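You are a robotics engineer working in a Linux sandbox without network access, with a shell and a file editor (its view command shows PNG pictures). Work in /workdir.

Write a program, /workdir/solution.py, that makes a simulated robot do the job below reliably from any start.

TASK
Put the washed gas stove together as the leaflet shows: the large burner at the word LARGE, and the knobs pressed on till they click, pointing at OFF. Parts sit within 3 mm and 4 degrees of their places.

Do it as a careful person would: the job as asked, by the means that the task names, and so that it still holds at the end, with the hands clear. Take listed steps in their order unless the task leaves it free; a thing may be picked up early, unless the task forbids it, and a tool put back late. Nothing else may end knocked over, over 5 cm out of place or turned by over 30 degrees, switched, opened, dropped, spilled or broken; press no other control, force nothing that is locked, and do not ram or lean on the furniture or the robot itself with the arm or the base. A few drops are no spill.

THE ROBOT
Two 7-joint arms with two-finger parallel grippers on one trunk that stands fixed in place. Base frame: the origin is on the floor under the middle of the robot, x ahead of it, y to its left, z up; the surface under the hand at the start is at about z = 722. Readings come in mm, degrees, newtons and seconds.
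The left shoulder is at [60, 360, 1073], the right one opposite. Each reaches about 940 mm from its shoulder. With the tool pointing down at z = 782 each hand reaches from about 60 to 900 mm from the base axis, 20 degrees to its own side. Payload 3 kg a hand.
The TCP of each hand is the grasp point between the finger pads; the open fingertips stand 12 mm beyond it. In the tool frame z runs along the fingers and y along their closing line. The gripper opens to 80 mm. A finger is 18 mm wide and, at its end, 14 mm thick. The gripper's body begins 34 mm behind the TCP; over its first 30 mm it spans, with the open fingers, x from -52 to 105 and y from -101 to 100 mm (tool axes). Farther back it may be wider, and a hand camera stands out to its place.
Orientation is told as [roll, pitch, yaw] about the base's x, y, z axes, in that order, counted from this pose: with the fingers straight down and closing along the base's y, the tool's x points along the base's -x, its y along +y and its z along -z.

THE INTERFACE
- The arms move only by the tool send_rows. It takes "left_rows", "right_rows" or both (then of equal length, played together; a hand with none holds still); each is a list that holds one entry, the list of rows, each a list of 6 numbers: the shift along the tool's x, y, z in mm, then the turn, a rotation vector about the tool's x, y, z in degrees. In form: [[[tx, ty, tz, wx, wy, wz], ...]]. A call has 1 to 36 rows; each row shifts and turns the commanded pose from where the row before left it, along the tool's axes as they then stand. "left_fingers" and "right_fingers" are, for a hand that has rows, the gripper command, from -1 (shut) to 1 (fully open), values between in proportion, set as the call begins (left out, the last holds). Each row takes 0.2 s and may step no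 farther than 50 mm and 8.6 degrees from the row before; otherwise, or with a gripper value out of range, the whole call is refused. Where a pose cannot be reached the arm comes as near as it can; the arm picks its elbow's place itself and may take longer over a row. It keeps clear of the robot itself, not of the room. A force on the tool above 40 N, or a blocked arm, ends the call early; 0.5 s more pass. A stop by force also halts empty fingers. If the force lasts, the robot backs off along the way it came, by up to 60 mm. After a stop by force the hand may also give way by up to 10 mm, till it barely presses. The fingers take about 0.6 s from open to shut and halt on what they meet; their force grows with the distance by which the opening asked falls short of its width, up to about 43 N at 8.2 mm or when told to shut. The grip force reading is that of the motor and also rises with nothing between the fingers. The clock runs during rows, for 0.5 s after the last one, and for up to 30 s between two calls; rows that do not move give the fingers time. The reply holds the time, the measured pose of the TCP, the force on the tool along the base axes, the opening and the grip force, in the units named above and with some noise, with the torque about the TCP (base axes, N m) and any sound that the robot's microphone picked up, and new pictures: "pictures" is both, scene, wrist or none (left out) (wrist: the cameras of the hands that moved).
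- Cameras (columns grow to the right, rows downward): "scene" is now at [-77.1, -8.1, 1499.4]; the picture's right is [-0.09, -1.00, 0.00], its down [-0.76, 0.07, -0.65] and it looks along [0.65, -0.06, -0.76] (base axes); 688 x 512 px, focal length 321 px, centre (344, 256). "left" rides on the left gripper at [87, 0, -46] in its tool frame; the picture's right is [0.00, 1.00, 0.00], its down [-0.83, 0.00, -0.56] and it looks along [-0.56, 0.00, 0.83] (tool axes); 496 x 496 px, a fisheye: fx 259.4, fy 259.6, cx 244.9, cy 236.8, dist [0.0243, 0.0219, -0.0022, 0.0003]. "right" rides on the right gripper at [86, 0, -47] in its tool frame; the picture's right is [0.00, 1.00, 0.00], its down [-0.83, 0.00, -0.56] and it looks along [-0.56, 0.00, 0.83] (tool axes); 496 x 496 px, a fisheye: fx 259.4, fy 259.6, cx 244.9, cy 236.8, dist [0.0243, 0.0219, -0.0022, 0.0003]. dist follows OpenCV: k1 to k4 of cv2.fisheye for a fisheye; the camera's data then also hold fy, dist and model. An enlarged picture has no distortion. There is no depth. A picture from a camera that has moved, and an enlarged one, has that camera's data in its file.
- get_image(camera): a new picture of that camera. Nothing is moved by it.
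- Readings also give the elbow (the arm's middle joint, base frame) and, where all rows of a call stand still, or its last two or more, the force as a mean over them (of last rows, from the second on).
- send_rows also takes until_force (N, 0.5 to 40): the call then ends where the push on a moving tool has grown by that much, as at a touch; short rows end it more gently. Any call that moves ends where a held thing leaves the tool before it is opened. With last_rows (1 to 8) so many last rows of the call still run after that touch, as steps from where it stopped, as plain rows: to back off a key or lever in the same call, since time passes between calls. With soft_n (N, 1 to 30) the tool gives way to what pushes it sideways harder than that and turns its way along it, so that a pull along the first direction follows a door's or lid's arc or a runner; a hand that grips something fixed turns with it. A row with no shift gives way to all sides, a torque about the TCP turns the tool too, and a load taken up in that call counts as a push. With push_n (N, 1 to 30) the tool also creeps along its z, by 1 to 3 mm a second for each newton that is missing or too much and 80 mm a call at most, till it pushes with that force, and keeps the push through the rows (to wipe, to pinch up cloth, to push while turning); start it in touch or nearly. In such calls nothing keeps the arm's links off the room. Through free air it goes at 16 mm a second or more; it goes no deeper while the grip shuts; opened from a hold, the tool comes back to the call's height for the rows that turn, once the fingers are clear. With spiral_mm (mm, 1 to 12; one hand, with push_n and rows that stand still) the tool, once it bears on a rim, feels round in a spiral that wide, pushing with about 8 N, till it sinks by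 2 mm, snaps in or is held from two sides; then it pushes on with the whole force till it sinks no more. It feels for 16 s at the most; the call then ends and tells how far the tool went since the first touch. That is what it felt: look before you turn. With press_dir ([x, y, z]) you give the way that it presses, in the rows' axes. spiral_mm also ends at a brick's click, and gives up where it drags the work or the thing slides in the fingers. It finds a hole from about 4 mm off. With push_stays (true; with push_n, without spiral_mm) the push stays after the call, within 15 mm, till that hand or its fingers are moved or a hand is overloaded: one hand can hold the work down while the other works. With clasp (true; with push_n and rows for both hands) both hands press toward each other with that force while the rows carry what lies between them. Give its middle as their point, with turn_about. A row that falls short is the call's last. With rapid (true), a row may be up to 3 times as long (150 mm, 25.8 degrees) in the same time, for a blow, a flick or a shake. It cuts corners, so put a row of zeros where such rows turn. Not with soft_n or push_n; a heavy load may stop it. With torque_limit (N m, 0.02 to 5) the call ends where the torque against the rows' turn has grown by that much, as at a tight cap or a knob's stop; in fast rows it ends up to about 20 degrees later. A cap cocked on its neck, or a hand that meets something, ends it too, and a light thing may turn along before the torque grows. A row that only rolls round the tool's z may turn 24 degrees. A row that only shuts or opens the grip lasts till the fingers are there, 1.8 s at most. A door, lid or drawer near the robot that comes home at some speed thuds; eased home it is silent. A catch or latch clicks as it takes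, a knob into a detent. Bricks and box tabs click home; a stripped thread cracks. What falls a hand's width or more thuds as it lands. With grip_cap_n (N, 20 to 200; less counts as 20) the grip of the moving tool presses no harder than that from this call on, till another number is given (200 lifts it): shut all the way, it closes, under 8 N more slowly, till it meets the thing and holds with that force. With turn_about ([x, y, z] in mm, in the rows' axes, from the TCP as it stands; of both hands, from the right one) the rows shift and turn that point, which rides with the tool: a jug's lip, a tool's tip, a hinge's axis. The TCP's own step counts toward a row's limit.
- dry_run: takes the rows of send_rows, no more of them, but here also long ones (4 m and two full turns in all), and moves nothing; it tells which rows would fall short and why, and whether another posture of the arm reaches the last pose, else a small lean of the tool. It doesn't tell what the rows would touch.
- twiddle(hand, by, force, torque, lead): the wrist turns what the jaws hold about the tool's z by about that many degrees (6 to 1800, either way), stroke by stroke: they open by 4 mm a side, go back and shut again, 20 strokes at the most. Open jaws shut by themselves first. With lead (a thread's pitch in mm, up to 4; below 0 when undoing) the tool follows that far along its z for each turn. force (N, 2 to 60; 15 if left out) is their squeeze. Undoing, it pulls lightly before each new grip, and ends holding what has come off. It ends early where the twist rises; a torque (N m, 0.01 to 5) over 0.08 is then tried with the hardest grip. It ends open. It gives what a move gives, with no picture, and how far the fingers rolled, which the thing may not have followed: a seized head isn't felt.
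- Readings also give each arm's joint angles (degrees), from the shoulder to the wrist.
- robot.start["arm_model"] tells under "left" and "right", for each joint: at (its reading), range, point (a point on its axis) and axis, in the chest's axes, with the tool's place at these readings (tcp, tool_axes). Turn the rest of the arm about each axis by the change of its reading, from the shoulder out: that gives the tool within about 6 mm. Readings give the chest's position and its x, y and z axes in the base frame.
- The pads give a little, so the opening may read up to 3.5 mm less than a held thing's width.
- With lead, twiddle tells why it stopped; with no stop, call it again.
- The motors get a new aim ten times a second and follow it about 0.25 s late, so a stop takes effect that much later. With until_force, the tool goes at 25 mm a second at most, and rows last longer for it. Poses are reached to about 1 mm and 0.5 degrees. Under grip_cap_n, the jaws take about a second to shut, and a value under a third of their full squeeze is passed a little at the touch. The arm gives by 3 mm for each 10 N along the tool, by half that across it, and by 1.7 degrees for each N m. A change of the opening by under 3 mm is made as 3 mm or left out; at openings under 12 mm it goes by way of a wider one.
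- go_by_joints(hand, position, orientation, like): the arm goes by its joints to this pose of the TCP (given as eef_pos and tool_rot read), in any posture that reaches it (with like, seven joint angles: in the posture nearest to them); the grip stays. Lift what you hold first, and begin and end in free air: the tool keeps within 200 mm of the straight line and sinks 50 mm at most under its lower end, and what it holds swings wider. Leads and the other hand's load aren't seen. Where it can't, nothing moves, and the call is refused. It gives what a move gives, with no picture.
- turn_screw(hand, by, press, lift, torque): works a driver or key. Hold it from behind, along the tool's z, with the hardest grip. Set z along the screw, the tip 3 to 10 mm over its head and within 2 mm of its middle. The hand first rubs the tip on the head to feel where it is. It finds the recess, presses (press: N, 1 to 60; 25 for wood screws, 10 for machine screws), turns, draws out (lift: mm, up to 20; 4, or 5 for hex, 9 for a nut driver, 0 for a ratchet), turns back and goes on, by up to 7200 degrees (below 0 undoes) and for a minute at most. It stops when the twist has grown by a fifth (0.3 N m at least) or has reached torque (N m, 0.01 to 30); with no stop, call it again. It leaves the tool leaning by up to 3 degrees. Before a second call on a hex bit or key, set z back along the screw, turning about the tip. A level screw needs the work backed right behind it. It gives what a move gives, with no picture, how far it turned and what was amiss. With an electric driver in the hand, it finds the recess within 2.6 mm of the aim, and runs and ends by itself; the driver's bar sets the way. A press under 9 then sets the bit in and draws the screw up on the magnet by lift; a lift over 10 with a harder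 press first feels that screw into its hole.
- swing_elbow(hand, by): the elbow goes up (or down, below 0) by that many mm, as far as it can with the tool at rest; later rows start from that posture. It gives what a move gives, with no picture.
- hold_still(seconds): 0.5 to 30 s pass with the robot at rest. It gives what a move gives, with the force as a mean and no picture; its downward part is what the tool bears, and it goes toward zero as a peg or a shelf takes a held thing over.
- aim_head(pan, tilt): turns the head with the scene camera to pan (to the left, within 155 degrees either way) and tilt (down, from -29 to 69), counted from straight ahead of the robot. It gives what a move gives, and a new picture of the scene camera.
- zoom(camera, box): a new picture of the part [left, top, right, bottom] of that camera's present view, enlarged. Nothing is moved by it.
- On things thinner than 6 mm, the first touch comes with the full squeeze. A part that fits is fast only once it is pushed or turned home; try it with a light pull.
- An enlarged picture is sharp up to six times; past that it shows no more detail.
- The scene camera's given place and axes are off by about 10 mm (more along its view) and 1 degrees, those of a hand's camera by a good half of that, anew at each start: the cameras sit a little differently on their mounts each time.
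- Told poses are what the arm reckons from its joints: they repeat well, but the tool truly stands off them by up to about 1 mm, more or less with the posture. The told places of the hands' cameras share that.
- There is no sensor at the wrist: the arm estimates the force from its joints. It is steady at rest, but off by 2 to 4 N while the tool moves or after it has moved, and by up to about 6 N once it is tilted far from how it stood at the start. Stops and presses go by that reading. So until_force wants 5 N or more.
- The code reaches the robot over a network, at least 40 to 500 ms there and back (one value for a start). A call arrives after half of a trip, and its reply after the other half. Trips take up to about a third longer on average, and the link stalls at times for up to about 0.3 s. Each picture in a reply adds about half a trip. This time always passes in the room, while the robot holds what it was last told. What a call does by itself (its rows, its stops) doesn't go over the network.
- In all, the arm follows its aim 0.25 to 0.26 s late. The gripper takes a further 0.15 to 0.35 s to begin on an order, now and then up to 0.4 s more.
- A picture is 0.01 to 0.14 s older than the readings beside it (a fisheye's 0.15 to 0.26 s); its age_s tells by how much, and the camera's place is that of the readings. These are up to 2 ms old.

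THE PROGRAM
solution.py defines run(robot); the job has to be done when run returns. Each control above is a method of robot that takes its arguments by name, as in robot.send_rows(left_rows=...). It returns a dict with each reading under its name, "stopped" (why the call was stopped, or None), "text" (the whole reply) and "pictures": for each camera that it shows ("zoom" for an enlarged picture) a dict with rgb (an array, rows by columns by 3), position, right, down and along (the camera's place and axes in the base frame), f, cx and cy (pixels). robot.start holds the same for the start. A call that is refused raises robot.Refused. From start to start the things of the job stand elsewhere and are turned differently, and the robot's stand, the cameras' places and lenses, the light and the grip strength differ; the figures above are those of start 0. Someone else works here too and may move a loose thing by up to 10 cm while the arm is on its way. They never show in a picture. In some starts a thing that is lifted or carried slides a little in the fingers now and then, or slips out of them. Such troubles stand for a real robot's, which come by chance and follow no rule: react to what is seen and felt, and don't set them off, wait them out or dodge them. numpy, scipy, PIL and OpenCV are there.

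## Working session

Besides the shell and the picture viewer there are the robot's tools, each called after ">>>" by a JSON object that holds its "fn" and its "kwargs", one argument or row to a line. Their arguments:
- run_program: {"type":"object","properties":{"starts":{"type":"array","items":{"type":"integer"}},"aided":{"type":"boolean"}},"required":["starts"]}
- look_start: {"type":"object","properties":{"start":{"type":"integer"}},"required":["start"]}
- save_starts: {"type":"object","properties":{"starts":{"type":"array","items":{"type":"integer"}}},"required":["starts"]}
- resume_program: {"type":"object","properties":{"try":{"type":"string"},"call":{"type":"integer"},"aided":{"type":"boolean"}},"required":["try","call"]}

Start 0 reads:
t: 0.0
left_eef_pos: [620.0, 108.9, 1043.3]
left_tool_rot: [0.0, 0.0, 0.0]
left_wrist_force: [0.0, 0.0, 0.0]
left_wrist_torque: [0.0, 0.0, 0.0]
left_opening: 80.0
left_gripper_force: 0.0
left_joint angles: [19.3, 12.7, 5.3, 106.2, -1.3, 61.2, 25.1]
left_elbow: [199.0, 303.9, 1363.1]
right_eef_pos: [436.0, -310.3, 1050.7]
right_tool_rot: [0.0, 0.0, 0.0]
right_wrist_force: [0.0, 0.0, 0.0]
right_wrist_torque: [0.0, 0.0, 0.0]
right_opening: 80.0
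right_gripper_force: 0.1
right_joint angles: [2.6, -28.6, 4.7, 150.4, 2.6, 58.2, 5.4]
right_elbow: [-20.2, -356.9, 1390.0]
chest position: [-0.2, -0.1, 1073.0]
chest axes: [[1.0, 0.0002, 0.0], [-0.0002, 1.0, 0.0], [0.0, 0.0, 1.0]]
head pan, tilt: [-5.3, 49.5]
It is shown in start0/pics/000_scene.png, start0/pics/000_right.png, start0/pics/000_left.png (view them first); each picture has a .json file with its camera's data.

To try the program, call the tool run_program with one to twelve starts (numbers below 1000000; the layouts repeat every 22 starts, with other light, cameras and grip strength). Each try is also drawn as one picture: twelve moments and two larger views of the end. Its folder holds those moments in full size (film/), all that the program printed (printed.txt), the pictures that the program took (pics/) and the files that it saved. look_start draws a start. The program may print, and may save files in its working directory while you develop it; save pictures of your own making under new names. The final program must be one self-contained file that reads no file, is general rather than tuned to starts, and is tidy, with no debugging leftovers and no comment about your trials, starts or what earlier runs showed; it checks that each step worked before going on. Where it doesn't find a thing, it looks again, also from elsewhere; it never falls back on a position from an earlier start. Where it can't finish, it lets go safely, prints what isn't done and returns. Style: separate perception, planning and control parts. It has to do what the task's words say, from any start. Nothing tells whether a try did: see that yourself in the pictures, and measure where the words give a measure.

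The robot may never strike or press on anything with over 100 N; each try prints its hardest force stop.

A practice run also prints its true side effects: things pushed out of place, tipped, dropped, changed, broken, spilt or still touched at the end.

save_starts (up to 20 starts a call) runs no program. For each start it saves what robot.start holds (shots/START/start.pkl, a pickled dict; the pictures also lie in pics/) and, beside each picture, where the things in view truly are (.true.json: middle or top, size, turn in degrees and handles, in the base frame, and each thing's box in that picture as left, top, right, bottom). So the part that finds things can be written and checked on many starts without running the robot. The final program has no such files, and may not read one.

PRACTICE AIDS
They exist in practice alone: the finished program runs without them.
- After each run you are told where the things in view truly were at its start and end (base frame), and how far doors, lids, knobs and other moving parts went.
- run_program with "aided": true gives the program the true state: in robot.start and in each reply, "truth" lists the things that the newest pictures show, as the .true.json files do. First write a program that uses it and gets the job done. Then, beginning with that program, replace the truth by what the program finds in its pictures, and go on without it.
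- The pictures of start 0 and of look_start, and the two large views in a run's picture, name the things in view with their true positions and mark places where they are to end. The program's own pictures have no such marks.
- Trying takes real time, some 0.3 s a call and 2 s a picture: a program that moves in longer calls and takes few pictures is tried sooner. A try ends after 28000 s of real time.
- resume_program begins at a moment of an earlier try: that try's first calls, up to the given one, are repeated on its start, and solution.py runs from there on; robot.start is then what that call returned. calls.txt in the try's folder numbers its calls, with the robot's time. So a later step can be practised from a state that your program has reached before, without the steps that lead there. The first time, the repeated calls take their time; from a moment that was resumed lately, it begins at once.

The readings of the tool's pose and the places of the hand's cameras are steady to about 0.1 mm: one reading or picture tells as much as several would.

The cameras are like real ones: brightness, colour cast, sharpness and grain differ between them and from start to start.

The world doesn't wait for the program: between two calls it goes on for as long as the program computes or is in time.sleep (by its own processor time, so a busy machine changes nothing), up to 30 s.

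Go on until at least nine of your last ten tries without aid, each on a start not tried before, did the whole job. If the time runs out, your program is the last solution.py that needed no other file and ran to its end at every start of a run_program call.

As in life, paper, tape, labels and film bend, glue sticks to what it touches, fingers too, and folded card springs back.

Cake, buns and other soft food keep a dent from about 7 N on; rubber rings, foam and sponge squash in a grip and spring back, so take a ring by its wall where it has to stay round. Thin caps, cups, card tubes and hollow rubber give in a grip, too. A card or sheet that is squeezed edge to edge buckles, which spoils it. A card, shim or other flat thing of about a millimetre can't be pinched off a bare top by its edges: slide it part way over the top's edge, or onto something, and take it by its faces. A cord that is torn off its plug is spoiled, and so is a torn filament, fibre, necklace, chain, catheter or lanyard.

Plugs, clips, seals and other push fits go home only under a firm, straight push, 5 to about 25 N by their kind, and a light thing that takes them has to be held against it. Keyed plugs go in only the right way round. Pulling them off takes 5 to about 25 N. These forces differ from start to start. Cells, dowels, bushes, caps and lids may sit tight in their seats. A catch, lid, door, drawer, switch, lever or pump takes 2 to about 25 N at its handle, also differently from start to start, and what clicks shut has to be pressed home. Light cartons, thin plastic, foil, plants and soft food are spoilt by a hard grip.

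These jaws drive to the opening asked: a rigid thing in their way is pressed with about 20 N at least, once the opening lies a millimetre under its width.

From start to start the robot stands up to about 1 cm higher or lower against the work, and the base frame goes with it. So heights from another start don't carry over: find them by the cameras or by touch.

```bash
cd /workdir; ls -laR . | head -50; cat start0/pics/*.json; nproc; free -g; python3 -c "import cv2, scipy, numpy; print(cv2.__version__, scipy.__version__, numpy.__version__)"
```

```text
.:
total 16
drwxr-xr-x  4 agent agent 4096 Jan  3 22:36 .
drwxr-xr-x 22 root  root  4096 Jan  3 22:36 ..
drwxr-xr-x  2 agent agent 4096 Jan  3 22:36 pics
drwxr-xr-x  3 agent agent 4096 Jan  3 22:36 start0

./pics:
total 8
drwxr-xr-x 2 agent agent 4096 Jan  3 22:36 .
drwxr-xr-x 4 agent agent 4096 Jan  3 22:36 ..

./start0:
total 12
drwxr-xr-x 3 agent agent 4096 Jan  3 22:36 .
drwxr-xr-x 4 agent agent 4096 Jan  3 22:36 ..
drwxr-xr-x 2 agent agent 4096 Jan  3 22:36 pics

./start0/pics:
total 1192
drwxr-xr-x 2 agent agent   4096 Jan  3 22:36 .
drwxr-xr-x 3 agent agent   4096 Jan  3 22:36 ..
-rw-r--r-- 1 agent agent    269 Jan  1  1970 000_left.json
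-rw-r--r-- 1 agent agent 339134 Jan  1  1970 000_left.png
-rw-r--r-- 1 agent agent    269 Jan  1  1970 000_right.json
-rw-r--r-- 1 agent agent 378435 Jan  1  1970 000_right.png
-rw-r--r-- 1 agent agent    195 Jan  1  1970 000_scene.json
-rw-r--r-- 1 agent agent 476962 Jan  1  1970 000_scene.png
{"position": [533.5, 109.0, 1089.4], "right": [-0.0031, 1.0, 0.0016], "down": [0.8264, 0.0017, 0.5631], "along": [0.5631, 0.0031, -0.8264], "f": 259.4, "cx": 244.9, "cy": 236.8, "fy": 259.6, "dist": [0.0243, 0.0219, -0.0022, 0.0003], "model": "fisheye", "age_s": 0.234}{"position": [349.6, -312.8, 1099.4], "right": [-0.0023, 1.0, 0.001], "down": [0.8261, 0.0013, 0.5634], "along": [0.5634, 0.0022, -0.8261], "f": 259.4, "cx": 244.9, "cy": 236.8, "fy": 259.6, "dist": [0.0243, 0.0219, -0.0022, 0.0003], "model": "fisheye", "age_s": 0.242}{"position": [-77.1, -8.1, 1499.4], "right": [-0.0918, -0.9958, 0.0], "down": [-0.757, 0.0698, -0.6497], "along": [0.6469, -0.0596, -0.7602], "f": 321.1, "cx": 344.0, "cy": 256.0, "age_s": 0.098}2
               total        used        free      shared  buff/cache   available
Mem:               3           0           3           0           0           3
Swap:              0           0           0
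4.12.0 1.16.1 2.3.5
```

View /workdir/start0/pics/000_scene.png

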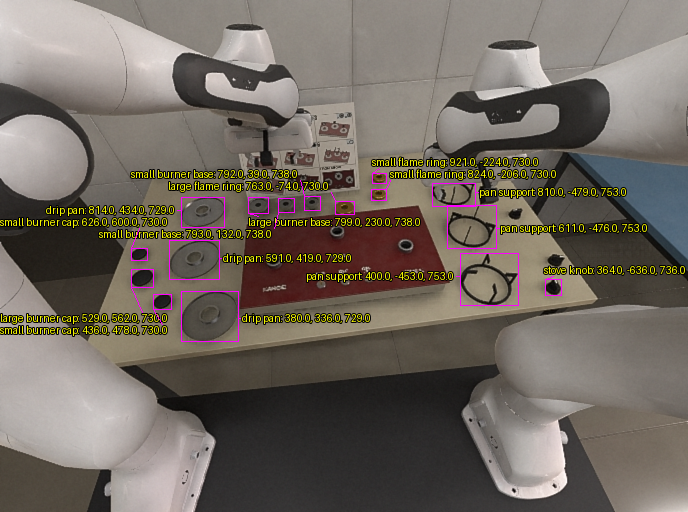

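View /workdir/start0/pics/000_right.png

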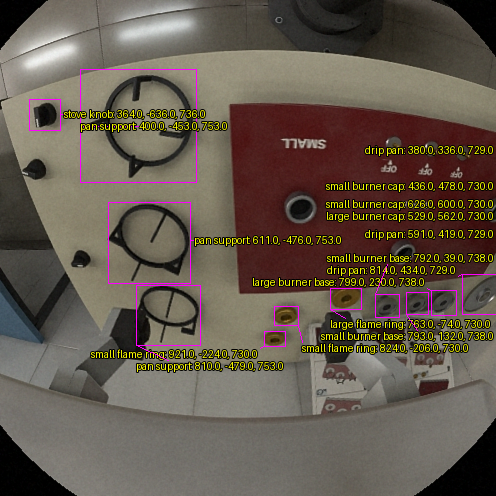

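View /workdir/start0/pics/000_left.png

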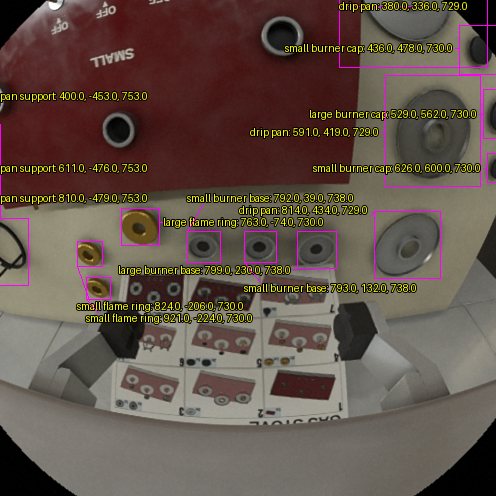

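>>> {"fn": "save_starts", "kwargs": {
  "starts": [0,1,2,3,4,5,6,7,8,9,10,11,12,13,14,15,16,17,18,19]
}}

```text
shots/0: start.pkl, pics/000_scene.true.json, pics/000_right.true.json, pics/000_left.true.json
shots/1: start.pkl, pics/000_scene.true.json, pics/000_right.true.json, pics/000_left.true.json
shots/2: start.pkl, pics/000_scene.true.json, pics/000_right.true.json, pics/000_left.true.json
shots/3: start.pkl, pics/000_scene.true.json, pics/000_right.true.json, pics/000_left.true.json
shots/4: start.pkl, pics/000_scene.true.json, pics/000_right.true.json, pics/000_left.true.json
shots/5: start.pkl, pics/000_scene.true.json, pics/000_right.true.json, pics/000_left.true.json
shots/6: start.pkl, pics/000_scene.true.json, pics/000_right.true.json, pics/000_left.true.json
shots/7: start.pkl, pics/000_scene.true.json, pics/000_right.true.json, pics/000_left.true.json
shots/8: start.pkl, pics/000_scene.true.json, pics/000_right.true.json, pics/000_left.true.json
shots/9: start.pkl, pics/000_scene.true.json, pics/000_right.true.json, pics/000_left.true.json
shots/10: start.pkl, pics/000_scene.true.json, pics/000_right.true.json, pics/000_left.true.json
shots/11: start.pkl, pics/000_scene.true.json, pics/000_right.true.json, pics/000_left.true.json
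shots/12: start.pkl, pics/000_scene.true.json, pics/000_right.true.json, pics/000_left.true.json
shots/13: start.pkl, pics/000_scene.true.json, pics/000_right.true.json, pics/000_left.true.json
shots/14: start.pkl, pics/000_scene.true.json, pics/000_right.true.json, pics/000_left.true.json
shots/15: start.pkl, pics/000_scene.true.json, pics/000_right.true.json, pics/000_left.true.json
shots/16: start.pkl, pics/000_scene.true.json, pics/000_right.true.json, pics/000_left.true.json
shots/17: start.pkl, pics/000_scene.true.json, pics/000_right.true.json, pics/000_left.true.json
shots/18: start.pkl, pics/000_scene.true.json, pics/000_right.true.json, pics/000_left.true.json
shots/19: start.pkl, pics/000_scene.true.json, pics/000_right.true.json, pics/000_left.true.json
```

>>> {"fn": "look_start", "kwargs": {
  "start": 1
}}

```text
t: 0.0
left_eef_pos: [542.3, 108.1, 1105.8]
left_tool_rot: [0.0, 0.0, 0.0]
left_wrist_force: [0.0, 0.0, 0.0]
left_wrist_torque: [0.0, 0.0, 0.0]
left_opening: 80.0
left_gripper_force: 0.0
left_joint angles: [21.5, -2.0, 6.0, 115.7, 0.2, 66.3, 27.4]
left_elbow: [123.1, 326.1, 1392.1]
right_eef_pos: [449.2, -428.5, 1037.9]
right_tool_rot: [0.0, 0.0, 0.0]
right_wrist_force: [0.0, 0.0, 0.0]
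right_wrist_torque: [0.0, 0.0, 0.0]
right_opening: 80.0
right_gripper_force: 0.1
right_joint angles: [-11.0, -24.5, 1.0, 149.1, 0.5, 55.4, -10.4]
right_elbow: [4.8, -348.0, 1394.9]
chest position: [-0.1, -0.1, 1073.1]
chest axes: [[1.0, 0.0003, 0.0], [-0.0003, 1.0, 0.0], [0.0, 0.0, 1.0]]
head pan, tilt: [-6.5, 48.5]
pictures: runs/002_start1/pics/000_scene.png, runs/002_start1/pics/000_right.png, runs/002_start1/pics/000_left.png
```

```bash
cd /workdir; ls -R shots/0 runs; cat shots/0/pics/000_scene.true.json; echo; python3 -c "
import pickle
d=pickle.load(open('shots/0/start.pkl','rb'))
for k,v in d.items():
    if k=='pictures':
        for c,p in v.items(): print(c,{a:(b if a!='rgb' else b.shape) for a,b in p.items()})
    else: print(k,':',v)
"
```

```text
runs:
002_start1

runs/002_start1:
pics

runs/002_start1/pics:
000_left.json
000_left.png
000_right.json
000_right.png
000_scene.json
000_scene.png

shots/0:
pics
start.pkl

shots/0/pics:
000_left.json
000_left.png
000_left.true.json
000_right.json
000_right.png
000_right.true.json
000_scene.json
000_scene.png
000_scene.true.json
{"time_s": 0.0, "things": [{"name": "drip pan", "centre": [380.0, 336.0, 729.0], "size": [151.0, 151.0, 14.0], "yaw": -90.0, "tilt": 0, "foot_top_z": [722.0, 736.0], "box": [181, 291, 238, 341]}, {"name": "large burner base", "centre": [799.0, 230.0, 738.0], "size": [68.0, 68.0, 33.0], "yaw": -93.0, "tilt": 0, "foot_top_z": [722.0, 755.0], "box": [248, 197, 268, 213]}, {"name": "large flame ring", "centre": [763.0, -74.0, 730.0], "size": [67.0, 67.0, 17.0], "yaw": 156.0, "tilt": 0, "foot_top_z": [722.0, 739.0], "box": [335, 201, 354, 214]}, {"name": "large burner cap", "centre": [529.0, 562.0, 730.0], "size": [60.0, 60.0, 16.0], "yaw": 88.0, "tilt": 0, "foot_top_z": [722.0, 738.0], "box":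 [131, 269, 153, 287]}, {"name": "pan support", "centre": [400.0, -453.0, 753.0], "size": [138.0, 138.0, 62.0], "yaw": -147.0, "tilt": 0, "foot_top_z": [722.0, 784.0], "box": [460, 253, 518, 305]}, {"name": "drip pan", "centre": [591.0, 419.0, 729.0], "size": [151.0, 151.0, 14.0], "yaw": -179.0, "tilt": 0, "foot_top_z": [722.0, 736.0], "box": [169, 240, 219, 279]}, {"name": "small burner base", "centre": [793.0, 132.0, 738.0], "size": [54.0, 54.0, 33.0], "yaw": -97.0, "tilt": 0, "foot_top_z": [722.0, 755.0], "box": [278, 198, 294, 212]}, {"name": "small flame ring", "centre": [824.0, -206.0, 730.0], "size": [53.0, 53.0, 17.0], "yaw": -114.0, "tilt": 0, "foot_top_z": [722.0, 739.0], "box": [371, 189, 386, 200]}, {"name": "small burner cap", "centre": [436.0, 478.0, 730.0], "size": [46.0, 46.0, 16.0], "yaw": -20.0, "tilt": 0, "foot_top_z": [722.0, 738.0], "box": [153, 294, 171, 309]}, {"name": "pan support", "centre": [611.0, -476.0, 753.0], "size": [138.0, 138.0, 62.0], "yaw": -78.0, "tilt": 0, "foot_top_z": [722.0, 784.0], "box": [447, 205, 496, 248]}, {"name": "drip pan", "centre": [814.0, 434.0, 729.0], "size": [151.0, 151.0, 14.0], "yaw": 16.0, "tilt": 0, "foot_top_z": [722.0, 736.0], "box": [181, 197, 224, 227]}, {"name": "small burner base", "centre": [792.0, 39.0, 738.0], "size": [54.0, 54.0, 33.0], "yaw": -96.0, "tilt": 0, "foot_top_z": [722.0, 755.0], "box": [304, 196, 320, 210]}, {"name": "small flame ring", "centre": [921.0, -224.0, 730.0], "size": [53.0, 53.0, 17.0], "yaw": -14.0, "tilt": 0, "foot_top_z": [722.0, 739.0], "box": [372, 173, 386, 183]}, {"name": "small burner cap", "centre": [626.0, 600.0, 730.0], "size": [46.0, 46.0, 16.0], "yaw": -106.0, "tilt": 0, "foot_top_z": [722.0, 738.0], "box": [131, 248, 147, 260]}, {"name": "pan support", "centre": [810.0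, -479.0, 753.0], "size": [138.0, 138.0, 62.0], "yaw": -154.0, "tilt": 0, "foot_top_z": [722.0, 784.0], "box": [432, 183, 475, 206]}, {"name": "stove knob", "centre": [364.0, -636.0, 736.0], "size": [38.0, 38.0, 29.0], "yaw": -96.0, "tilt": 0, "foot_top_z": [722.0, 751.0], "box": [545, 279, 561, 295]}]}
stopped : None
text : t: 0.0
left_eef_pos: [620.0, 108.9, 1043.3]
left_tool_rot: [0.0, 0.0, 0.0]
left_wrist_force: [0.0, 0.0, 0.0]
left_wrist_torque: [0.0, 0.0, 0.0]
left_opening: 80.0
left_gripper_force: 0.0
left_joint angles: [19.3, 12.7, 5.3, 106.2, -1.3, 61.2, 25.1]
left_elbow: [199.0, 303.9, 1363.1]
right_eef_pos: [436.0, -310.3, 1050.7]
right_tool_rot: [0.0, 0.0, 0.0]
right_wrist_force: [0.0, 0.0, 0.0]
right_wrist_torque: [0.0, 0.0, 0.0]
right_opening: 80.0
right_gripper_force: 0.1
right_joint angles: [2.6, -28.6, 4.7, 150.4, 2.6, 58.2, 5.4]
right_elbow: [-20.2, -356.9, 1390.0]
chest position: [-0.2, -0.1, 1073.0]
chest axes: [[1.0, 0.0002, 0.0], [-0.0002, 1.0, 0.0], [0.0, 0.0, 1.0]]
head pan, tilt: [-5.3, 49.5]
t : 0.0
left_eef_pos : [620.0, 108.9, 1043.3]
left_tool_rot : [0.0, 0.0, 0.0]
left_wrist_force : [0.0, 0.0, 0.0]
left_wrist_torque : [0.0, 0.0, 0.0]
left_opening : 80.0
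left_gripper_force : 0.0
left_joint angles : [19.3, 12.7, 5.3, 106.2, -1.3, 61.2, 25.1]
left_elbow : [199.0, 303.9, 1363.1]
right_eef_pos : [436.0, -310.3, 1050.7]
right_tool_rot : [0.0, 0.0, 0.0]
right_wrist_force : [0.0, 0.0, 0.0]
right_wrist_torque : [0.0, 0.0, 0.0]
right_opening : 80.0
right_gripper_force : 0.1
right_joint angles : [2.6, -28.6, 4.7, 150.4, 2.6, 58.2, 5.4]
right_elbow : [-20.2, -356.9, 1390.0]
chest position : [-0.2, -0.1, 1073.0]
chest axes : [[1.0, 0.0002, 0.0], [-0.0002, 1.0, 0.0], [0.0, 0.0, 1.0]]
head pan, tilt : [-5.3, 49.5]
scene {'position': array([ -77.1,   -8.1, 1499.4]), 'right': array([-0.0918, -0.9958,  0.    ]), 'down': array([-0.757 ,  0.0698, -0.6497]), 'along': array([ 0.6469, -0.0596, -0.7602]), 'f': 321.1, 'cx': 344.0, 'cy': 256.0, 'age_s': 0.098, 'rgb': (512, 688, 3)}
right {'position': array([ 349.6, -312.8, 1099.4]), 'right': array([-0.0023,  1.    ,  0.001 ]), 'down': array([0.8261, 0.0013, 0.5634]), 'along': array([ 0.5634,  0.0022, -0.8261]), 'f': 259.4, 'cx': 244.9, 'cy': 236.8, 'fy': 259.6, 'dist': array([ 0.0243,  0.0219, -0.0022,  0.0003]), 'model': 'fisheye', 'age_s': 0.242, 'rgb': (496, 496, 3)}
left {'position': array([ 533.5,  109. , 1089.4]), 'right': array([-0.0031,  1.    ,  0.0016]), 'down': array([0.8264, 0.0017, 0.5631]), 'along': array([ 0.5631,  0.0031, -0.8264]), 'f': 259.4, 'cx': 244.9, 'cy': 236.8, 'fy': 259.6, 'dist': array([ 0.0243,  0.0219, -0.0022,  0.0003]), 'model': 'fisheye', 'age_s': 0.234, 'rgb': (496, 496, 3)}
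arm_model : {'left': {'at': [19.27, 12.68, 5.27, 106.21, -1.33, 61.17, 25.08], 'range': [[-164.0, 164.0], [-99.0, 99.0], [-164.0, 164.0], [6.0, 174.0], [-164.0, 164.0], [-33.0, 179.0], [-209.0, 119.0]], 'point': [[60.0, 360.0, 0.0], [60.0, 360.0, 0.0], [125.5, 337.1, 308.3], [198.6, 303.5, 290.3], [540.2, 146.0, 177.3], [540.2, 146.0, 177.3], [620.0, 108.7, 70.3]], 'axis': [[0.0, 0.0, -1.0], [0.3301, 0.944, 0.0], [-0.2072, 0.0725, -0.9756], [0.4132, 0.9104, -0.0201], [-0.7936, 0.3709, 0.4823], [0.4235, 0.9059, 0.0002], [0.0, -0.0002, 1.0]], 'slides': [False, False, False, False, False, False, False], 'tcp': [620.0, 108.7, -29.7], 'tool_axes': [[-1.0, -0.0005, 0.0], [-0.0005, 1.0, 0.0002], [0.0, 0.0002, -1.0]]}, 'right': {'at': [2.61, -28.65, 4.69, 150.35, 2.64, 58.24, 5.35], 'range': [[-164.0, 164.0], [-99.0, 99.0], [-164.0, 164.0], [6.0, 174.0], [-164.0, 164.0], [-33.0, 179.0], [-209.0, 119.0]], 'point': [[60.0, -360.0, 0.0], [60.0, -360.0, 0.0], [-91.3, -366.9, 277.3], [-19.6, -356.9, 316.7], [348.4, -318.7, 184.7], [348.4, -318.7, 184.7], [436.0, -310.5, 77.7]], 'axis': [[0.0, 0.0, 1.0], [-0.0455, 0.999, 0.0], [-0.4789, -0.0218, 0.8776], [-0.117, 0.9924, -0.0392], [0.8466, 0.079, -0.5264], [-0.093, 0.9957, 0.0], [0.0, -0.0001, -1.0]], 'slides': [False, False, False, False, False, False, False], 'tcp': [436.0, -310.5, -22.3], 'tool_axes': [[-1.0, 0.0003, 0.0], [0.0003, 1.0, -0.0001], [0.0, -0.0001, -1.0]]}}
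```

View /workdir/runs/002_start1/pics/000_scene.png

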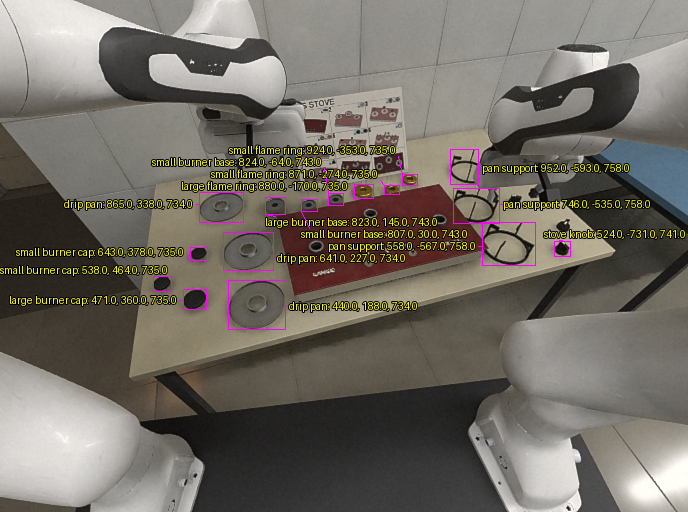

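>>> {"fn": "save_starts", "kwargs": {
  "starts": [20,21]
}}

```text
shots/20: start.pkl, pics/000_scene.true.json, pics/000_right.true.json, pics/000_left.true.json
shots/21: start.pkl, pics/000_scene.true.json, pics/000_right.true.json, pics/000_left.true.json
```

```bash
cd /workdir; mkdir -p dev; cat > dev/mont.py <<'E'
import sys,cv2,numpy as np
def mont(files,out,cols=3,scale=1.0,labels=True):
    ims=[cv2.imread(f) if isinstance(f,str) else f for f in files]
    ims=[cv2.resize(i,None,fx=scale,fy=scale,interpolation=cv2.INTER_AREA if scale<1 else cv2.INTER_CUBIC) for i in ims]
    h=max(i.shape[0] for i in ims); w=max(i.shape[1] for i in ims)
    rows=(len(ims)+cols-1)//cols
    M=np.zeros((rows*h,cols*w,3),np.uint8)
    for k,i in enumerate(ims):
        r,c=divmod(k,cols); M[r*h:r*h+i.shape[0],c*w:c*w+i.shape[1]]=i
        if labels and isinstance(files[k],str): cv2.putText(M,files[k][-28:],(c*w+3,r*h+14),0,0.45,(0,255,255),1)
    cv2.imwrite(out,M)
if __name__=='__main__':
    mont(sys.argv[4:],sys.argv[1],int(sys.argv[2]),float(sys.argv[3]))
E
python3 - <<'E'
import sys; sys.path.insert(0,'dev')
from mont import *
for k,(a,b) in enumerate([(2,10),(10,18),(18,22)]):
    ims=[]
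    for s in range(a,b):
        i=cv2.imread(f'shots/{s}/pics/000_scene.png')[60:420].copy(); cv2.putText(i,str(s),(5,20),0,0.7,(0,255,255),2); ims.append(i)
    mont(ims,f'dev/m{k}.png',2)
E
```

```text
(no output)
```

View /workdir/dev/m0.png

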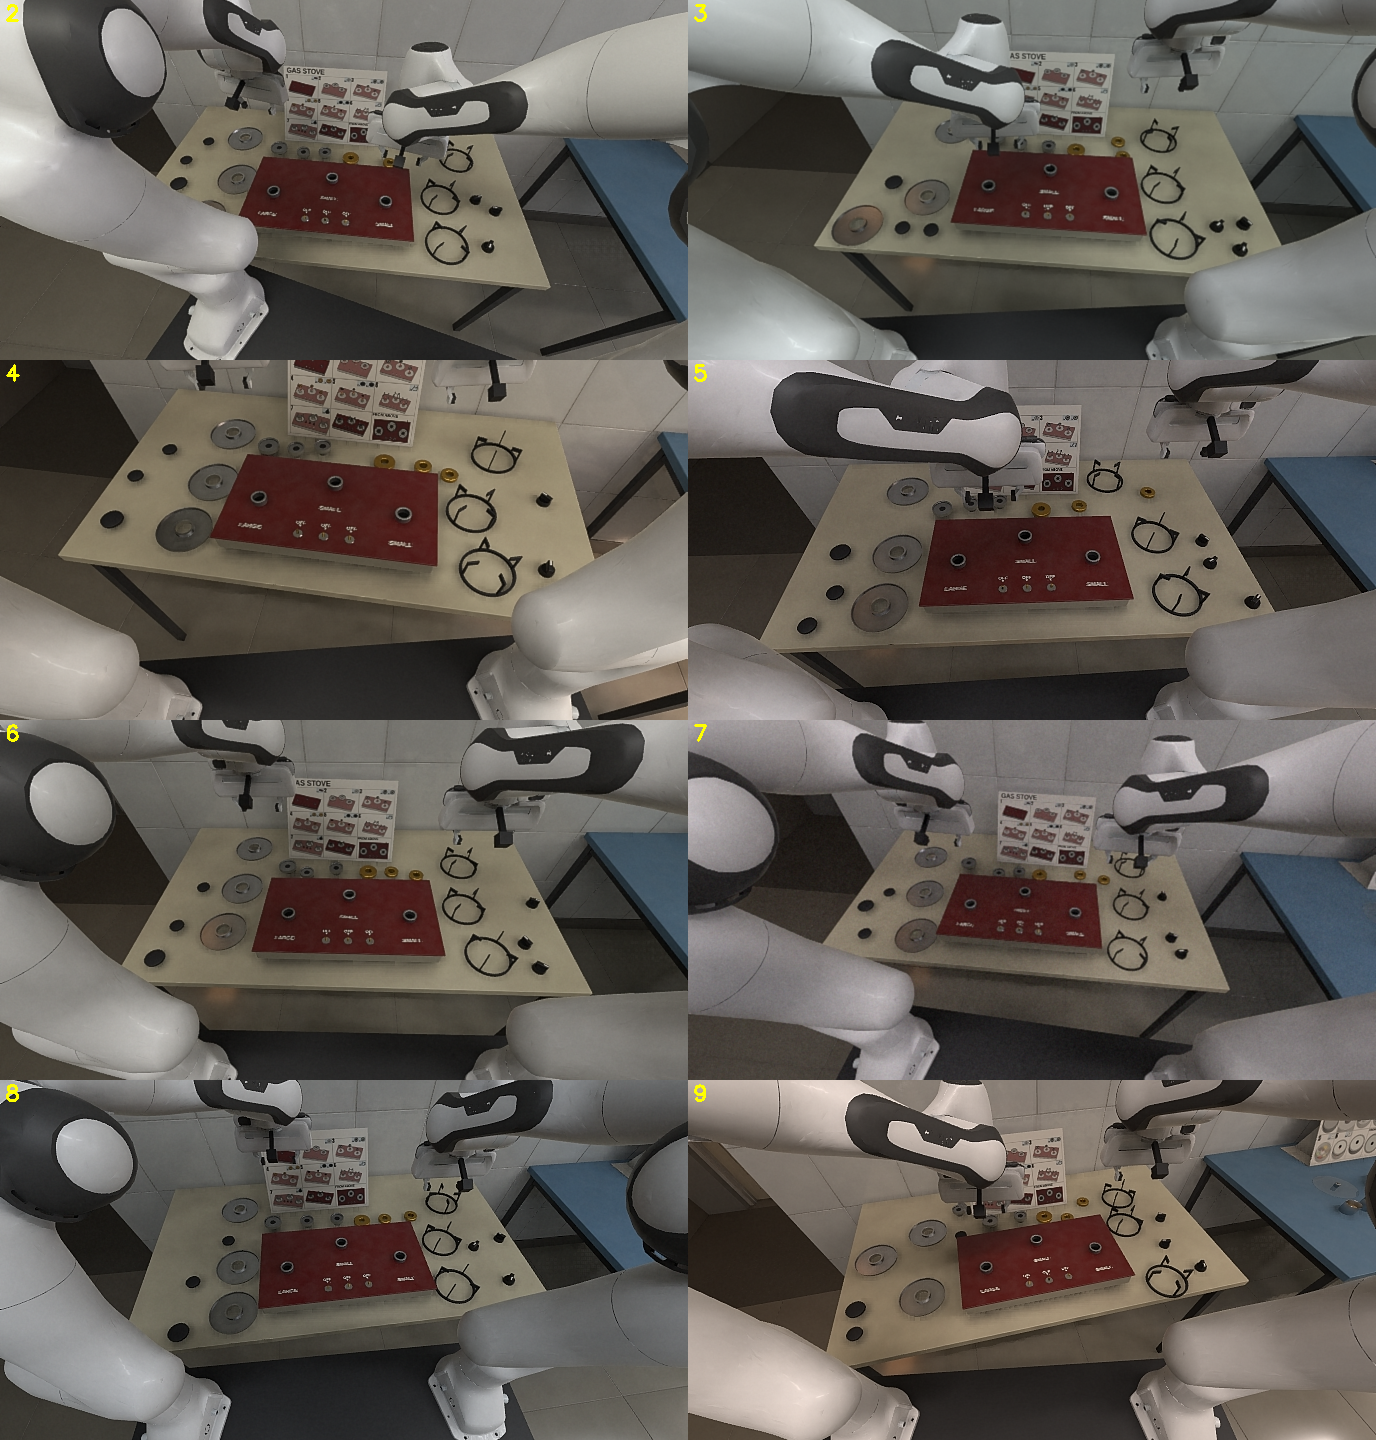

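View /workdir/dev/m1.png

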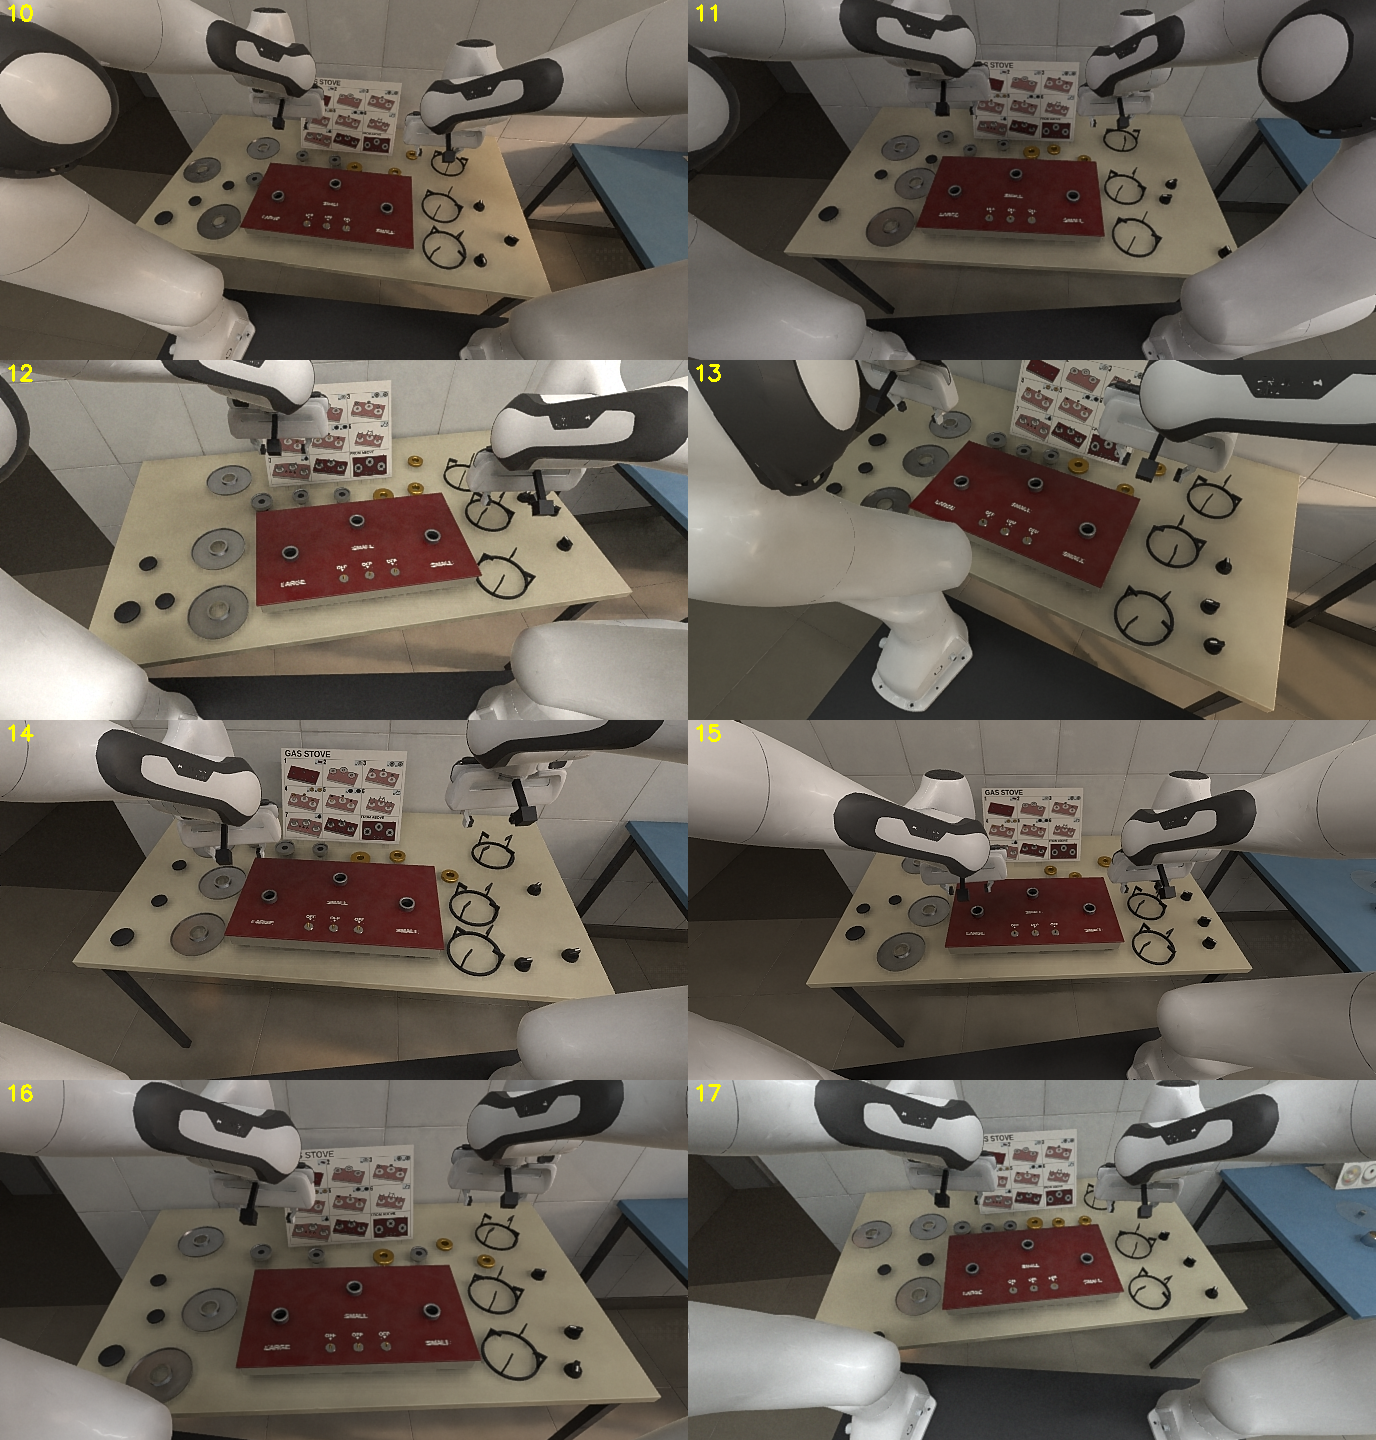

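```bash
cd /workdir; python3 - <<'E'
import json,pickle,numpy as np
from collections import defaultdict
al=defaultdict(list)
for s in range(22):
    th={}
    for c in ['scene','left','right']:
        d=json.load(open(f'shots/{s}/pics/000_{c}.true.json'))
        for t in d['things']: th[(t['name'],tuple(t.get('centre',t.get('top',[0]))))]=t
        for k in d:
            if k not in('things','time_s'): print(k,d[k])
    st=pickle.load(open(f'shots/{s}/start.pkl','rb'))
    print(s,len(th),st['left_eef_pos'],st['right_eef_pos'],st['left_tool_rot'],st['head pan, tilt'],st['pictures']['scene']['f'],st['pictures']['scene']['position'],st['pictures']['left']['f'],st['chest position'])
    for t in th.values(): al[t['name']].append(t)
for n,l in al.items():
    c=np.array([t['centre'] for t in l]); print(n,len(l),c.min(0),c.max(0),set(tuple(t['size']) for t in l),set(k for t in l for k in t), 'yaw',min(t['yaw'] for t in l),max(t['yaw'] for t in l), 'tilt', set(t['tilt'] for t in l))
    sh=np.array([60,360.]); 
    r=np.minimum(np.linalg.norm(c[:,:2]-sh,axis=1),np.linalg.norm(c[:,:2]-sh*[1,-1],axis=1)); print('   reach',np.sort(r)[-5:].round())
E
cat > solution.py <<'E'
import numpy as np, pickle
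from scipy.spatial.transform import Rotation as Rot
R0=np.diag([-1.,1,-1])
def rot(rpy): return Rot.from_euler('xyz',rpy,degrees=True).as_matrix()@R0
def rows(p,R,p1,R1,v=45,w=8):
    rv=Rot.from_matrix(R.T@R1).as_rotvec(degrees=True)
    n=int(max(1,np.ceil(np.linalg.norm(p1-p)/v),np.ceil(np.linalg.norm(rv)/w)))
    out=[]
    for i in range(n):
        out.append([*map(float,R.T@(p1-p)/n),*map(float,rv/n)])
        R=R@Rot.from_rotvec(rv/n,degrees=True).as_matrix()
    return out
def run(robot):
    st=robot.start
    print(st['truth'])
    for h,p in (('left',[450,620,1100]),('right',[450,-620,1100])):
        r=robot.send_rows(**{h+'_rows':[rows(np.array(st[h+'_eef_pos']),rot(st[h+'_tool_rot']),np.array(p,float),R0)]})
        print(r['text'])
    r=robot.get_image(camera='scene')
    print(r['truth'])
    for b in ([235,95,365,195],[240,105,300,150],[295,105,355,150],[240,145,300,190],[295,145,355,190],[300,255,380,305],[240,180,400,230]):
        r=robot.zoom(camera='scene',box=b)
        print({k:(v if k!='rgb' else v.shape) for k,v in r['pictures']['zoom'].items()})
    print(r['text'], r.keys())
E
```

```text
0 16 [620.0, 108.9, 1043.3] [436.0, -310.3, 1050.7] [0.0, 0.0, 0.0] [-5.3, 49.5] 321.1 [ -77.1   -8.1 1499.4] 259.4 [-0.2, -0.1, 1073.0]
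1 16 [542.3, 108.1, 1105.8] [449.2, -428.5, 1037.9] [0.0, 0.0, 0.0] [-6.5, 48.5] 334.1 [ -76.2  -10.  1500.9] 259.4 [-0.1, -0.1, 1073.1]
2 16 [504.3, 477.2, 1046.9] [484.0, 36.7, 1007.9] [0.0, 0.0, 0.1] [18.8, 50.4] 270.3 [ -82.4   27.9 1498. ] 259.4 [0.2, 0.1, 1073.2]
3 16 [480.7, 65.7, 1021.4] [568.7, -345.9, 1108.6] [0.0, 0.0, 0.0] [-1.8, 51.5] 291.2 [ -79.    -2.7 1496.4] 259.4 [0.1, -0.1, 1073.0]
4 16 [603.2, 187.3, 1089.7] [600.6, -337.5, 1035.8] [0.0, 0.0, 0.0] [-3.3, 56.5] 350.1 [ -85.3   -4.6 1489.1] 259.4 [-0.2, -0.1, 1072.9]
5 16 [407.9, 48.4, 1089.3] [523.6, -384.8, 1097.5] [0.0, 0.0, 0.0] [-4.2, 51.4] 319.6 [ -79.1   -6.2 1496.4] 259.4 [0.0, 0.1, 1072.9]
6 16 [626.8, 244.1, 1096.4] [483.2, -286.3, 1102.2] [0.0, 0.0, 0.0] [1.0, 50.7] 297.2 [ -78.1    1.6 1497.5] 259.4 [0.2, -0.0, 1072.9]
7 16 [520.2, 344.4, 1067.8] [508.0, -175.4, 1070.0] [0.0, 0.0, 0.0] [7.2, 50.0] 265.7 [ -78.    10.9 1498.5] 259.4 [-0.1, -0.1, 1072.9]
8 16 [639.9, 107.8, 1067.9] [498.3, -347.1, 1059.4] [-0.1, 0.0, 0.1] [-4.8, 55.1] 266.0 [ -82.2   -7.  1489. ] 259.4 [-0.1, 0.2, 1073.1]
9 16 [479.5, 76.3, 1036.1] [504.7, -310.0, 1100.1] [0.0, 0.0, 0.0] [-3.2, 52.0] 269.3 [ -79.7   -4.7 1495.6] 259.4 [-0.1, -0.0, 1073.0]
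10 16 [552.7, 232.7, 1050.9] [503.7, -189.8, 1019.8] [0.0, 0.0, 0.0] [5.7, 51.1] 257.9 [ -78.9    8.5 1497. ] 259.4 [-0.0, -0.1, 1072.8]
11 16 [580.3, 168.0, 1061.5] [604.7, -260.3, 987.1] [0.1, -0.1, -0.2] [-2.9, 51.1] 284.2 [ -78.7   -4.4 1496.8] 259.4 [0.1, -0.2, 1072.9]
12 16 [558.9, 112.6, 1051.2] [414.1, -355.0, 1026.8] [0.0, 0.0, 0.1] [-1.1, 51.8] 339.1 [ -79.4   -1.7 1495.9] 259.4 [-0.0, -0.0, 1072.9]
13 16 [388.3, 548.0, 1057.8] [405.3, 63.2, 1088.0] [0.0, 0.0, 0.0] [26.7, 56.7] 345.7 [ -93.7   35.3 1489. ] 259.4 [0.1, 0.1, 1073.0]
14 16 [547.8, 178.5, 1017.7] [485.9, -342.0, 1106.9] [0.0, 0.0, 0.0] [-4.3, 49.9] 343.0 [ -77.4   -6.4 1498.8] 259.4 [0.0, -0.1, 1072.9]
15 16 [478.9, 77.0, 1003.9] [435.3, -370.9, 1005.1] [0.0, 0.0, 0.0] [-7.3, 48.4] 279.5 [ -76.2  -11.3 1501.1] 259.4 [-0.0, 0.1, 1073.0]
16 16 [508.8, 234.2, 1052.8] [613.1, -234.1, 1052.3] [0.0, 0.0, -0.1] [6.4, 46.0] 353.0 [ -73.5   10.1 1504.7] 259.4 [-0.1, -0.1, 1072.9]
17 16 [470.2, 227.6, 1064.9] [508.5, -209.5, 1025.3] [0.0, 0.0, 0.0] [2.6, 53.3] 266.5 [ -81.3    3.8 1493.6] 259.4 [0.1, -0.0, 1072.9]
18 16 [639.6, 163.1, 1089.1] [491.0, -262.7, 1079.6] [0.0, 0.0, 0.0] [-1.6, 52.5] 340.6 [ -80.2   -2.3 1494.9] 259.4 [0.0, -0.2, 1073.0]
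19 16 [515.3, 19.6, 1082.0] [516.9, -453.4, 1093.0] [0.0, 0.0, 0.0] [-13.1, 50.6] 288.3 [ -80.2  -19.5 1497.6] 259.4 [-0.0, -0.1, 1073.0]
20 16 [471.4, 268.0, 1042.2] [498.1, -205.5, 1066.1] [0.0, 0.0, 0.0] [6.0, 51.3] 353.4 [ -79.2    8.9 1496.6] 259.4 [-0.0, -0.1, 1073.0]
21 16 [575.6, 241.8, 1008.5] [523.2, -227.1, 999.3] [0.0, 0.0, 0.1] [7.5, 50.3] 265.5 [ -78.4   11.3 1498.1] 259.4 [0.1, 0.1, 1073.1]
drip pan 66 [267. 188. 718.] [982. 792. 736.] {(151.0, 151.0, 14.0)} {'size', 'tilt', 'box', 'yaw', 'name', 'foot_top_z', 'centre'} yaw -179.0 176.0 tilt {0}
   reach [845. 870. 878. 916. 922.]
large burner base 22 [600.  93. 727.] [897. 585. 746.] {(68.0, 68.0, 33.0)} {'size', 'tilt', 'box', 'yaw', 'name', 'foot_top_z', 'centre'} yaw -106.0 119.0 tilt {0}
   reach [806. 808. 817. 824. 870.]
large flame ring 22 [ 711. -474.  719.] [891. 296. 738.] {(67.0, 67.0, 17.0)} {'size', 'tilt', 'box', 'yaw', 'name', 'foot_top_z', 'centre'} yaw -178.0 180.0 tilt {0}
   reach [800. 803. 812. 839. 842.]
large burner cap 22 [275. 360. 719.] [691. 964. 737.] {(60.0, 60.0, 16.0)} {'size', 'tilt', 'box', 'yaw', 'name', 'foot_top_z', 'centre'} yaw -178.0 179.0 tilt {0}
   reach [572. 603. 682. 695. 782.]
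pan support 66 [ 333. -662.  742.] [952. -44. 760.] {(138.0, 138.0, 62.0)} {'size', 'tilt', 'box', 'yaw', 'name', 'foot_top_z', 'centre'} yaw -177.0 173.0 tilt {0}
   reach [858. 874. 875. 892. 922.]
small burner base 44 [ 674. -137.  727.] [984. 476. 746.] {(54.0, 54.0, 33.0)} {'size', 'tilt', 'box', 'yaw', 'name', 'foot_top_z', 'centre'} yaw -154.0 179.0 tilt {0}
   reach [843. 887. 892. 903. 957.]
small flame ring 44 [ 680. -499.  719.] [924. 127. 738.] {(53.0, 53.0, 17.0)} {'size', 'tilt', 'box', 'yaw', 'name', 'foot_top_z', 'centre'} yaw -178.0 167.0 tilt {0}
   reach [835. 864. 864. 872. 873.]
small burner cap 44 [232. 232. 719.] [864. 928. 737.] {(46.0, 46.0, 16.0)} {'size', 'tilt', 'box', 'yaw', 'name', 'foot_top_z', 'centre'} yaw -159.0 167.0 tilt {0}
   reach [706. 722. 746. 811. 815.]
stove knob 22 [ 285. -731.  725.] [ 528. -179.  744.] {(38.0, 38.0, 29.0)} {'size', 'tilt', 'box', 'yaw', 'name', 'foot_top_z', 'centre'} yaw -171.0 144.0 tilt {0}
   reach [460. 487. 522. 560. 594.]
```

>>> {"fn": "run_program", "kwargs": {
  "starts": [0],
  "aided": true
}}

```text
start 0: the program ran to its end; ended at 9 s after 10 calls; force stops 0; side effects: none; picture: runs/004_start0/film.png
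truly, at the start (base frame, mm): drip pan middle [380.0, 336.0, 729.0], turned -90.0 degrees; large burner base middle [799.0, 230.0, 738.0], turned -93.0 degrees; large flame ring middle [763.0, -74.0, 730.0], turned 156.0 degrees; large burner cap middle [529.0, 562.0, 730.0], turned 88.0 degrees; pan support middle [400.0, -453.0, 753.0], turned -147.0 degrees; drip pan middle [591.0, 419.0, 729.0], turned -179.0 degrees; small burner base middle [793.0, 132.0, 738.0], turned -97.0 degrees; small flame ring middle [824.0, -206.0, 730.0], turned -114.0 degrees; small burner cap middle [436.0, 478.0, 730.0], turned -20.0 degrees; pan support middle [611.0, -476.0, 753.0], turned -78.0 degrees; drip pan middle [814.0, 434.0, 729.0], turned 16.0 degrees; small burner base middle [792.0, 39.0, 738.0], turned -96.0 degrees; small flame ring middle [921.0, -224.0, 730.0], turned -14.0 degrees; small burner cap middle [626.0, 600.0, 730.0], turned -106.0 degrees; pan support middle [810.0, -479.0, 753.0], turned -154.0 degrees; stove knob middle [364.0, -636.0, 736.0], turned -96.0 degrees
truly, at the end (base frame, mm): drip pan middle [380.0, 336.0, 729.0], turned -90.0 degrees; large burner base middle [799.0, 230.0, 738.0], turned -93.0 degrees; large flame ring middle [763.0, -74.0, 730.0], turned 156.0 degrees; large burner cap middle [529.0, 562.0, 730.0], turned 88.0 degrees; pan support middle [400.0, -453.0, 753.0], turned -147.0 degrees; drip pan middle [591.0, 419.0, 729.0], turned -179.0 degrees; small burner base middle [793.0, 132.0, 738.0], turned -97.0 degrees; small flame ring middle [824.0, -206.0, 730.0], turned -114.0 degrees; small burner cap middle [436.0, 478.0, 730.0], turned -20.0 degrees; pan support middle [611.0, -476.0, 753.0], turned -78.0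 degrees; drip pan middle [814.0, 434.0, 729.0], turned 16.0 degrees; small burner base middle [792.0, 39.0, 738.0], turned -96.0 degrees; small flame ring middle [921.0, -224.0, 730.0], turned -14.0 degrees; small burner cap middle [626.0, 600.0, 730.0], turned -106.0 degrees; pan support middle [810.0, -479.0, 753.0], turned -154.0 degrees; stove knob middle [364.0, -636.0, 736.0], turned -96.0 degrees
centre': [921.0, -224.0, 730.0], 'size': [53.0, 53.0, 17.0], 'yaw': -14.0, 'tilt': 0, 'foot_top_z': [722.0, 739.0]}, {'name': 'small burner cap', 'centre': [626.0, 600.0, 730.0], 'size': [46.0, 46.0, 16.0], 'yaw': -106.0, 'tilt': 0, 'foot_top_z': [722.0, 738.0]}, {'name': 'pan support', 'centre': [810.0, -479.0, 753.0], 'size': [138.0, 138.0, 62.0], 'yaw': -154.0, 'tilt': 0, 'foot_top_z': [722.0, 784.0]}, {'name': 'stove knob', 'centre': [364.0, -636.0, 736.0], 'size': [38.0, 38.0, 29.0], 'yaw': -96.0, 'tilt': 0, 'foot_top_z': [722.0, 751.0]}]
{'position': array([ -77.1,   -8. , 1499.4]), 'right': array([-0.0919, -0.9958,  0.    ]), 'down': array([-0.757 ,  0.0699, -0.6497]), 'along': array([ 0.6469, -0.0597, -0.7602]), 'f': 1644.0, 'cx': 569.3, 'cy': 824.3, 'age_s': 0.097, 'rgb': (512, 688, 3)}
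{'position': array([ -77.1,   -8. , 1499.4]), 'right': array([-0.0919, -0.9958,  0.    ]), 'down': array([-0.757 ,  0.0699, -0.6497]), 'along': array([ 0.6469, -0.0597, -0.7602]), 'f': 3653.4, 'cx': 1186.0, 'cy': 1718.0, 'age_s': 0.08, 'rgb': (512, 688, 3)}
{'position': array([ -77.1,   -8.1, 1499.4]), 'right': array([-0.0919, -0.9958,  0.    ]), 'down': array([-0.757 ,  0.0699, -0.6497]), 'along': array([ 0.6469, -0.0597, -0.7602]), 'f': 3653.4, 'cx': 560.2, 'cy': 1718.0, 'age_s': 0.106, 'rgb': (512, 688, 3)}
{'position': array([ -77.1,   -8.1, 1499.4]), 'right': array([-0.0919, -0.9958,  0.    ]), 'down': array([-0.757 ,  0.0699, -0.6497]), 'along': array([ 0.6469, -0.0597, -0.7602]), 'f': 3653.4, 'cx': 1186.0, 'cy': 1262.9, 'age_s': 0.079, 'rgb': (512, 688, 3)}
{'position': array([ -77.1,   -8.1, 1499.4]), 'right': array([-0.0919, -0.9958,  0.    ]), 'down': array([-0.757 ,  0.0699, -0.6497]), 'along': array([ 0.6469, -0.0597, -0.7602]), 'f': 3653.4, 'cx': 560.2, 'cy': 1262.9, 'age_s': 0.095, 'rgb': (512, 688, 3)}
{'position': array([ -77.1,   -8.1, 1499.4]), 'right': array([-0.0919, -0.9958,  0.    ]), 'down': array([-0.757 ,  0.0699, -0.6497]), 'along': array([ 0.6469, -0.0597, -0.7602]), 'f': 2761.4, 'cx': 378.4, 'cy': 49.6, 'age_s': 0.102, 'rgb': (512, 688, 3)}
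{'position': array([ -77.1,   -8.1, 1499.4]), 'right': array([-0.0919, -0.9958,  0.    ]), 'down': array([-0.757 ,  0.0699, -0.6497]), 'along': array([ 0.6469, -0.0597, -0.7602]), 'f': 1380.7, 'cx': 447.2, 'cy': 475.3, 'age_s': 0.084, 'rgb': (512, 688, 3)}
4.30 times; it has an f, cx and cy of its own dict_keys(['stopped', 'text', '4.30 times; it has an f, cx and cy of its own', 'truth', 'pictures'])
```

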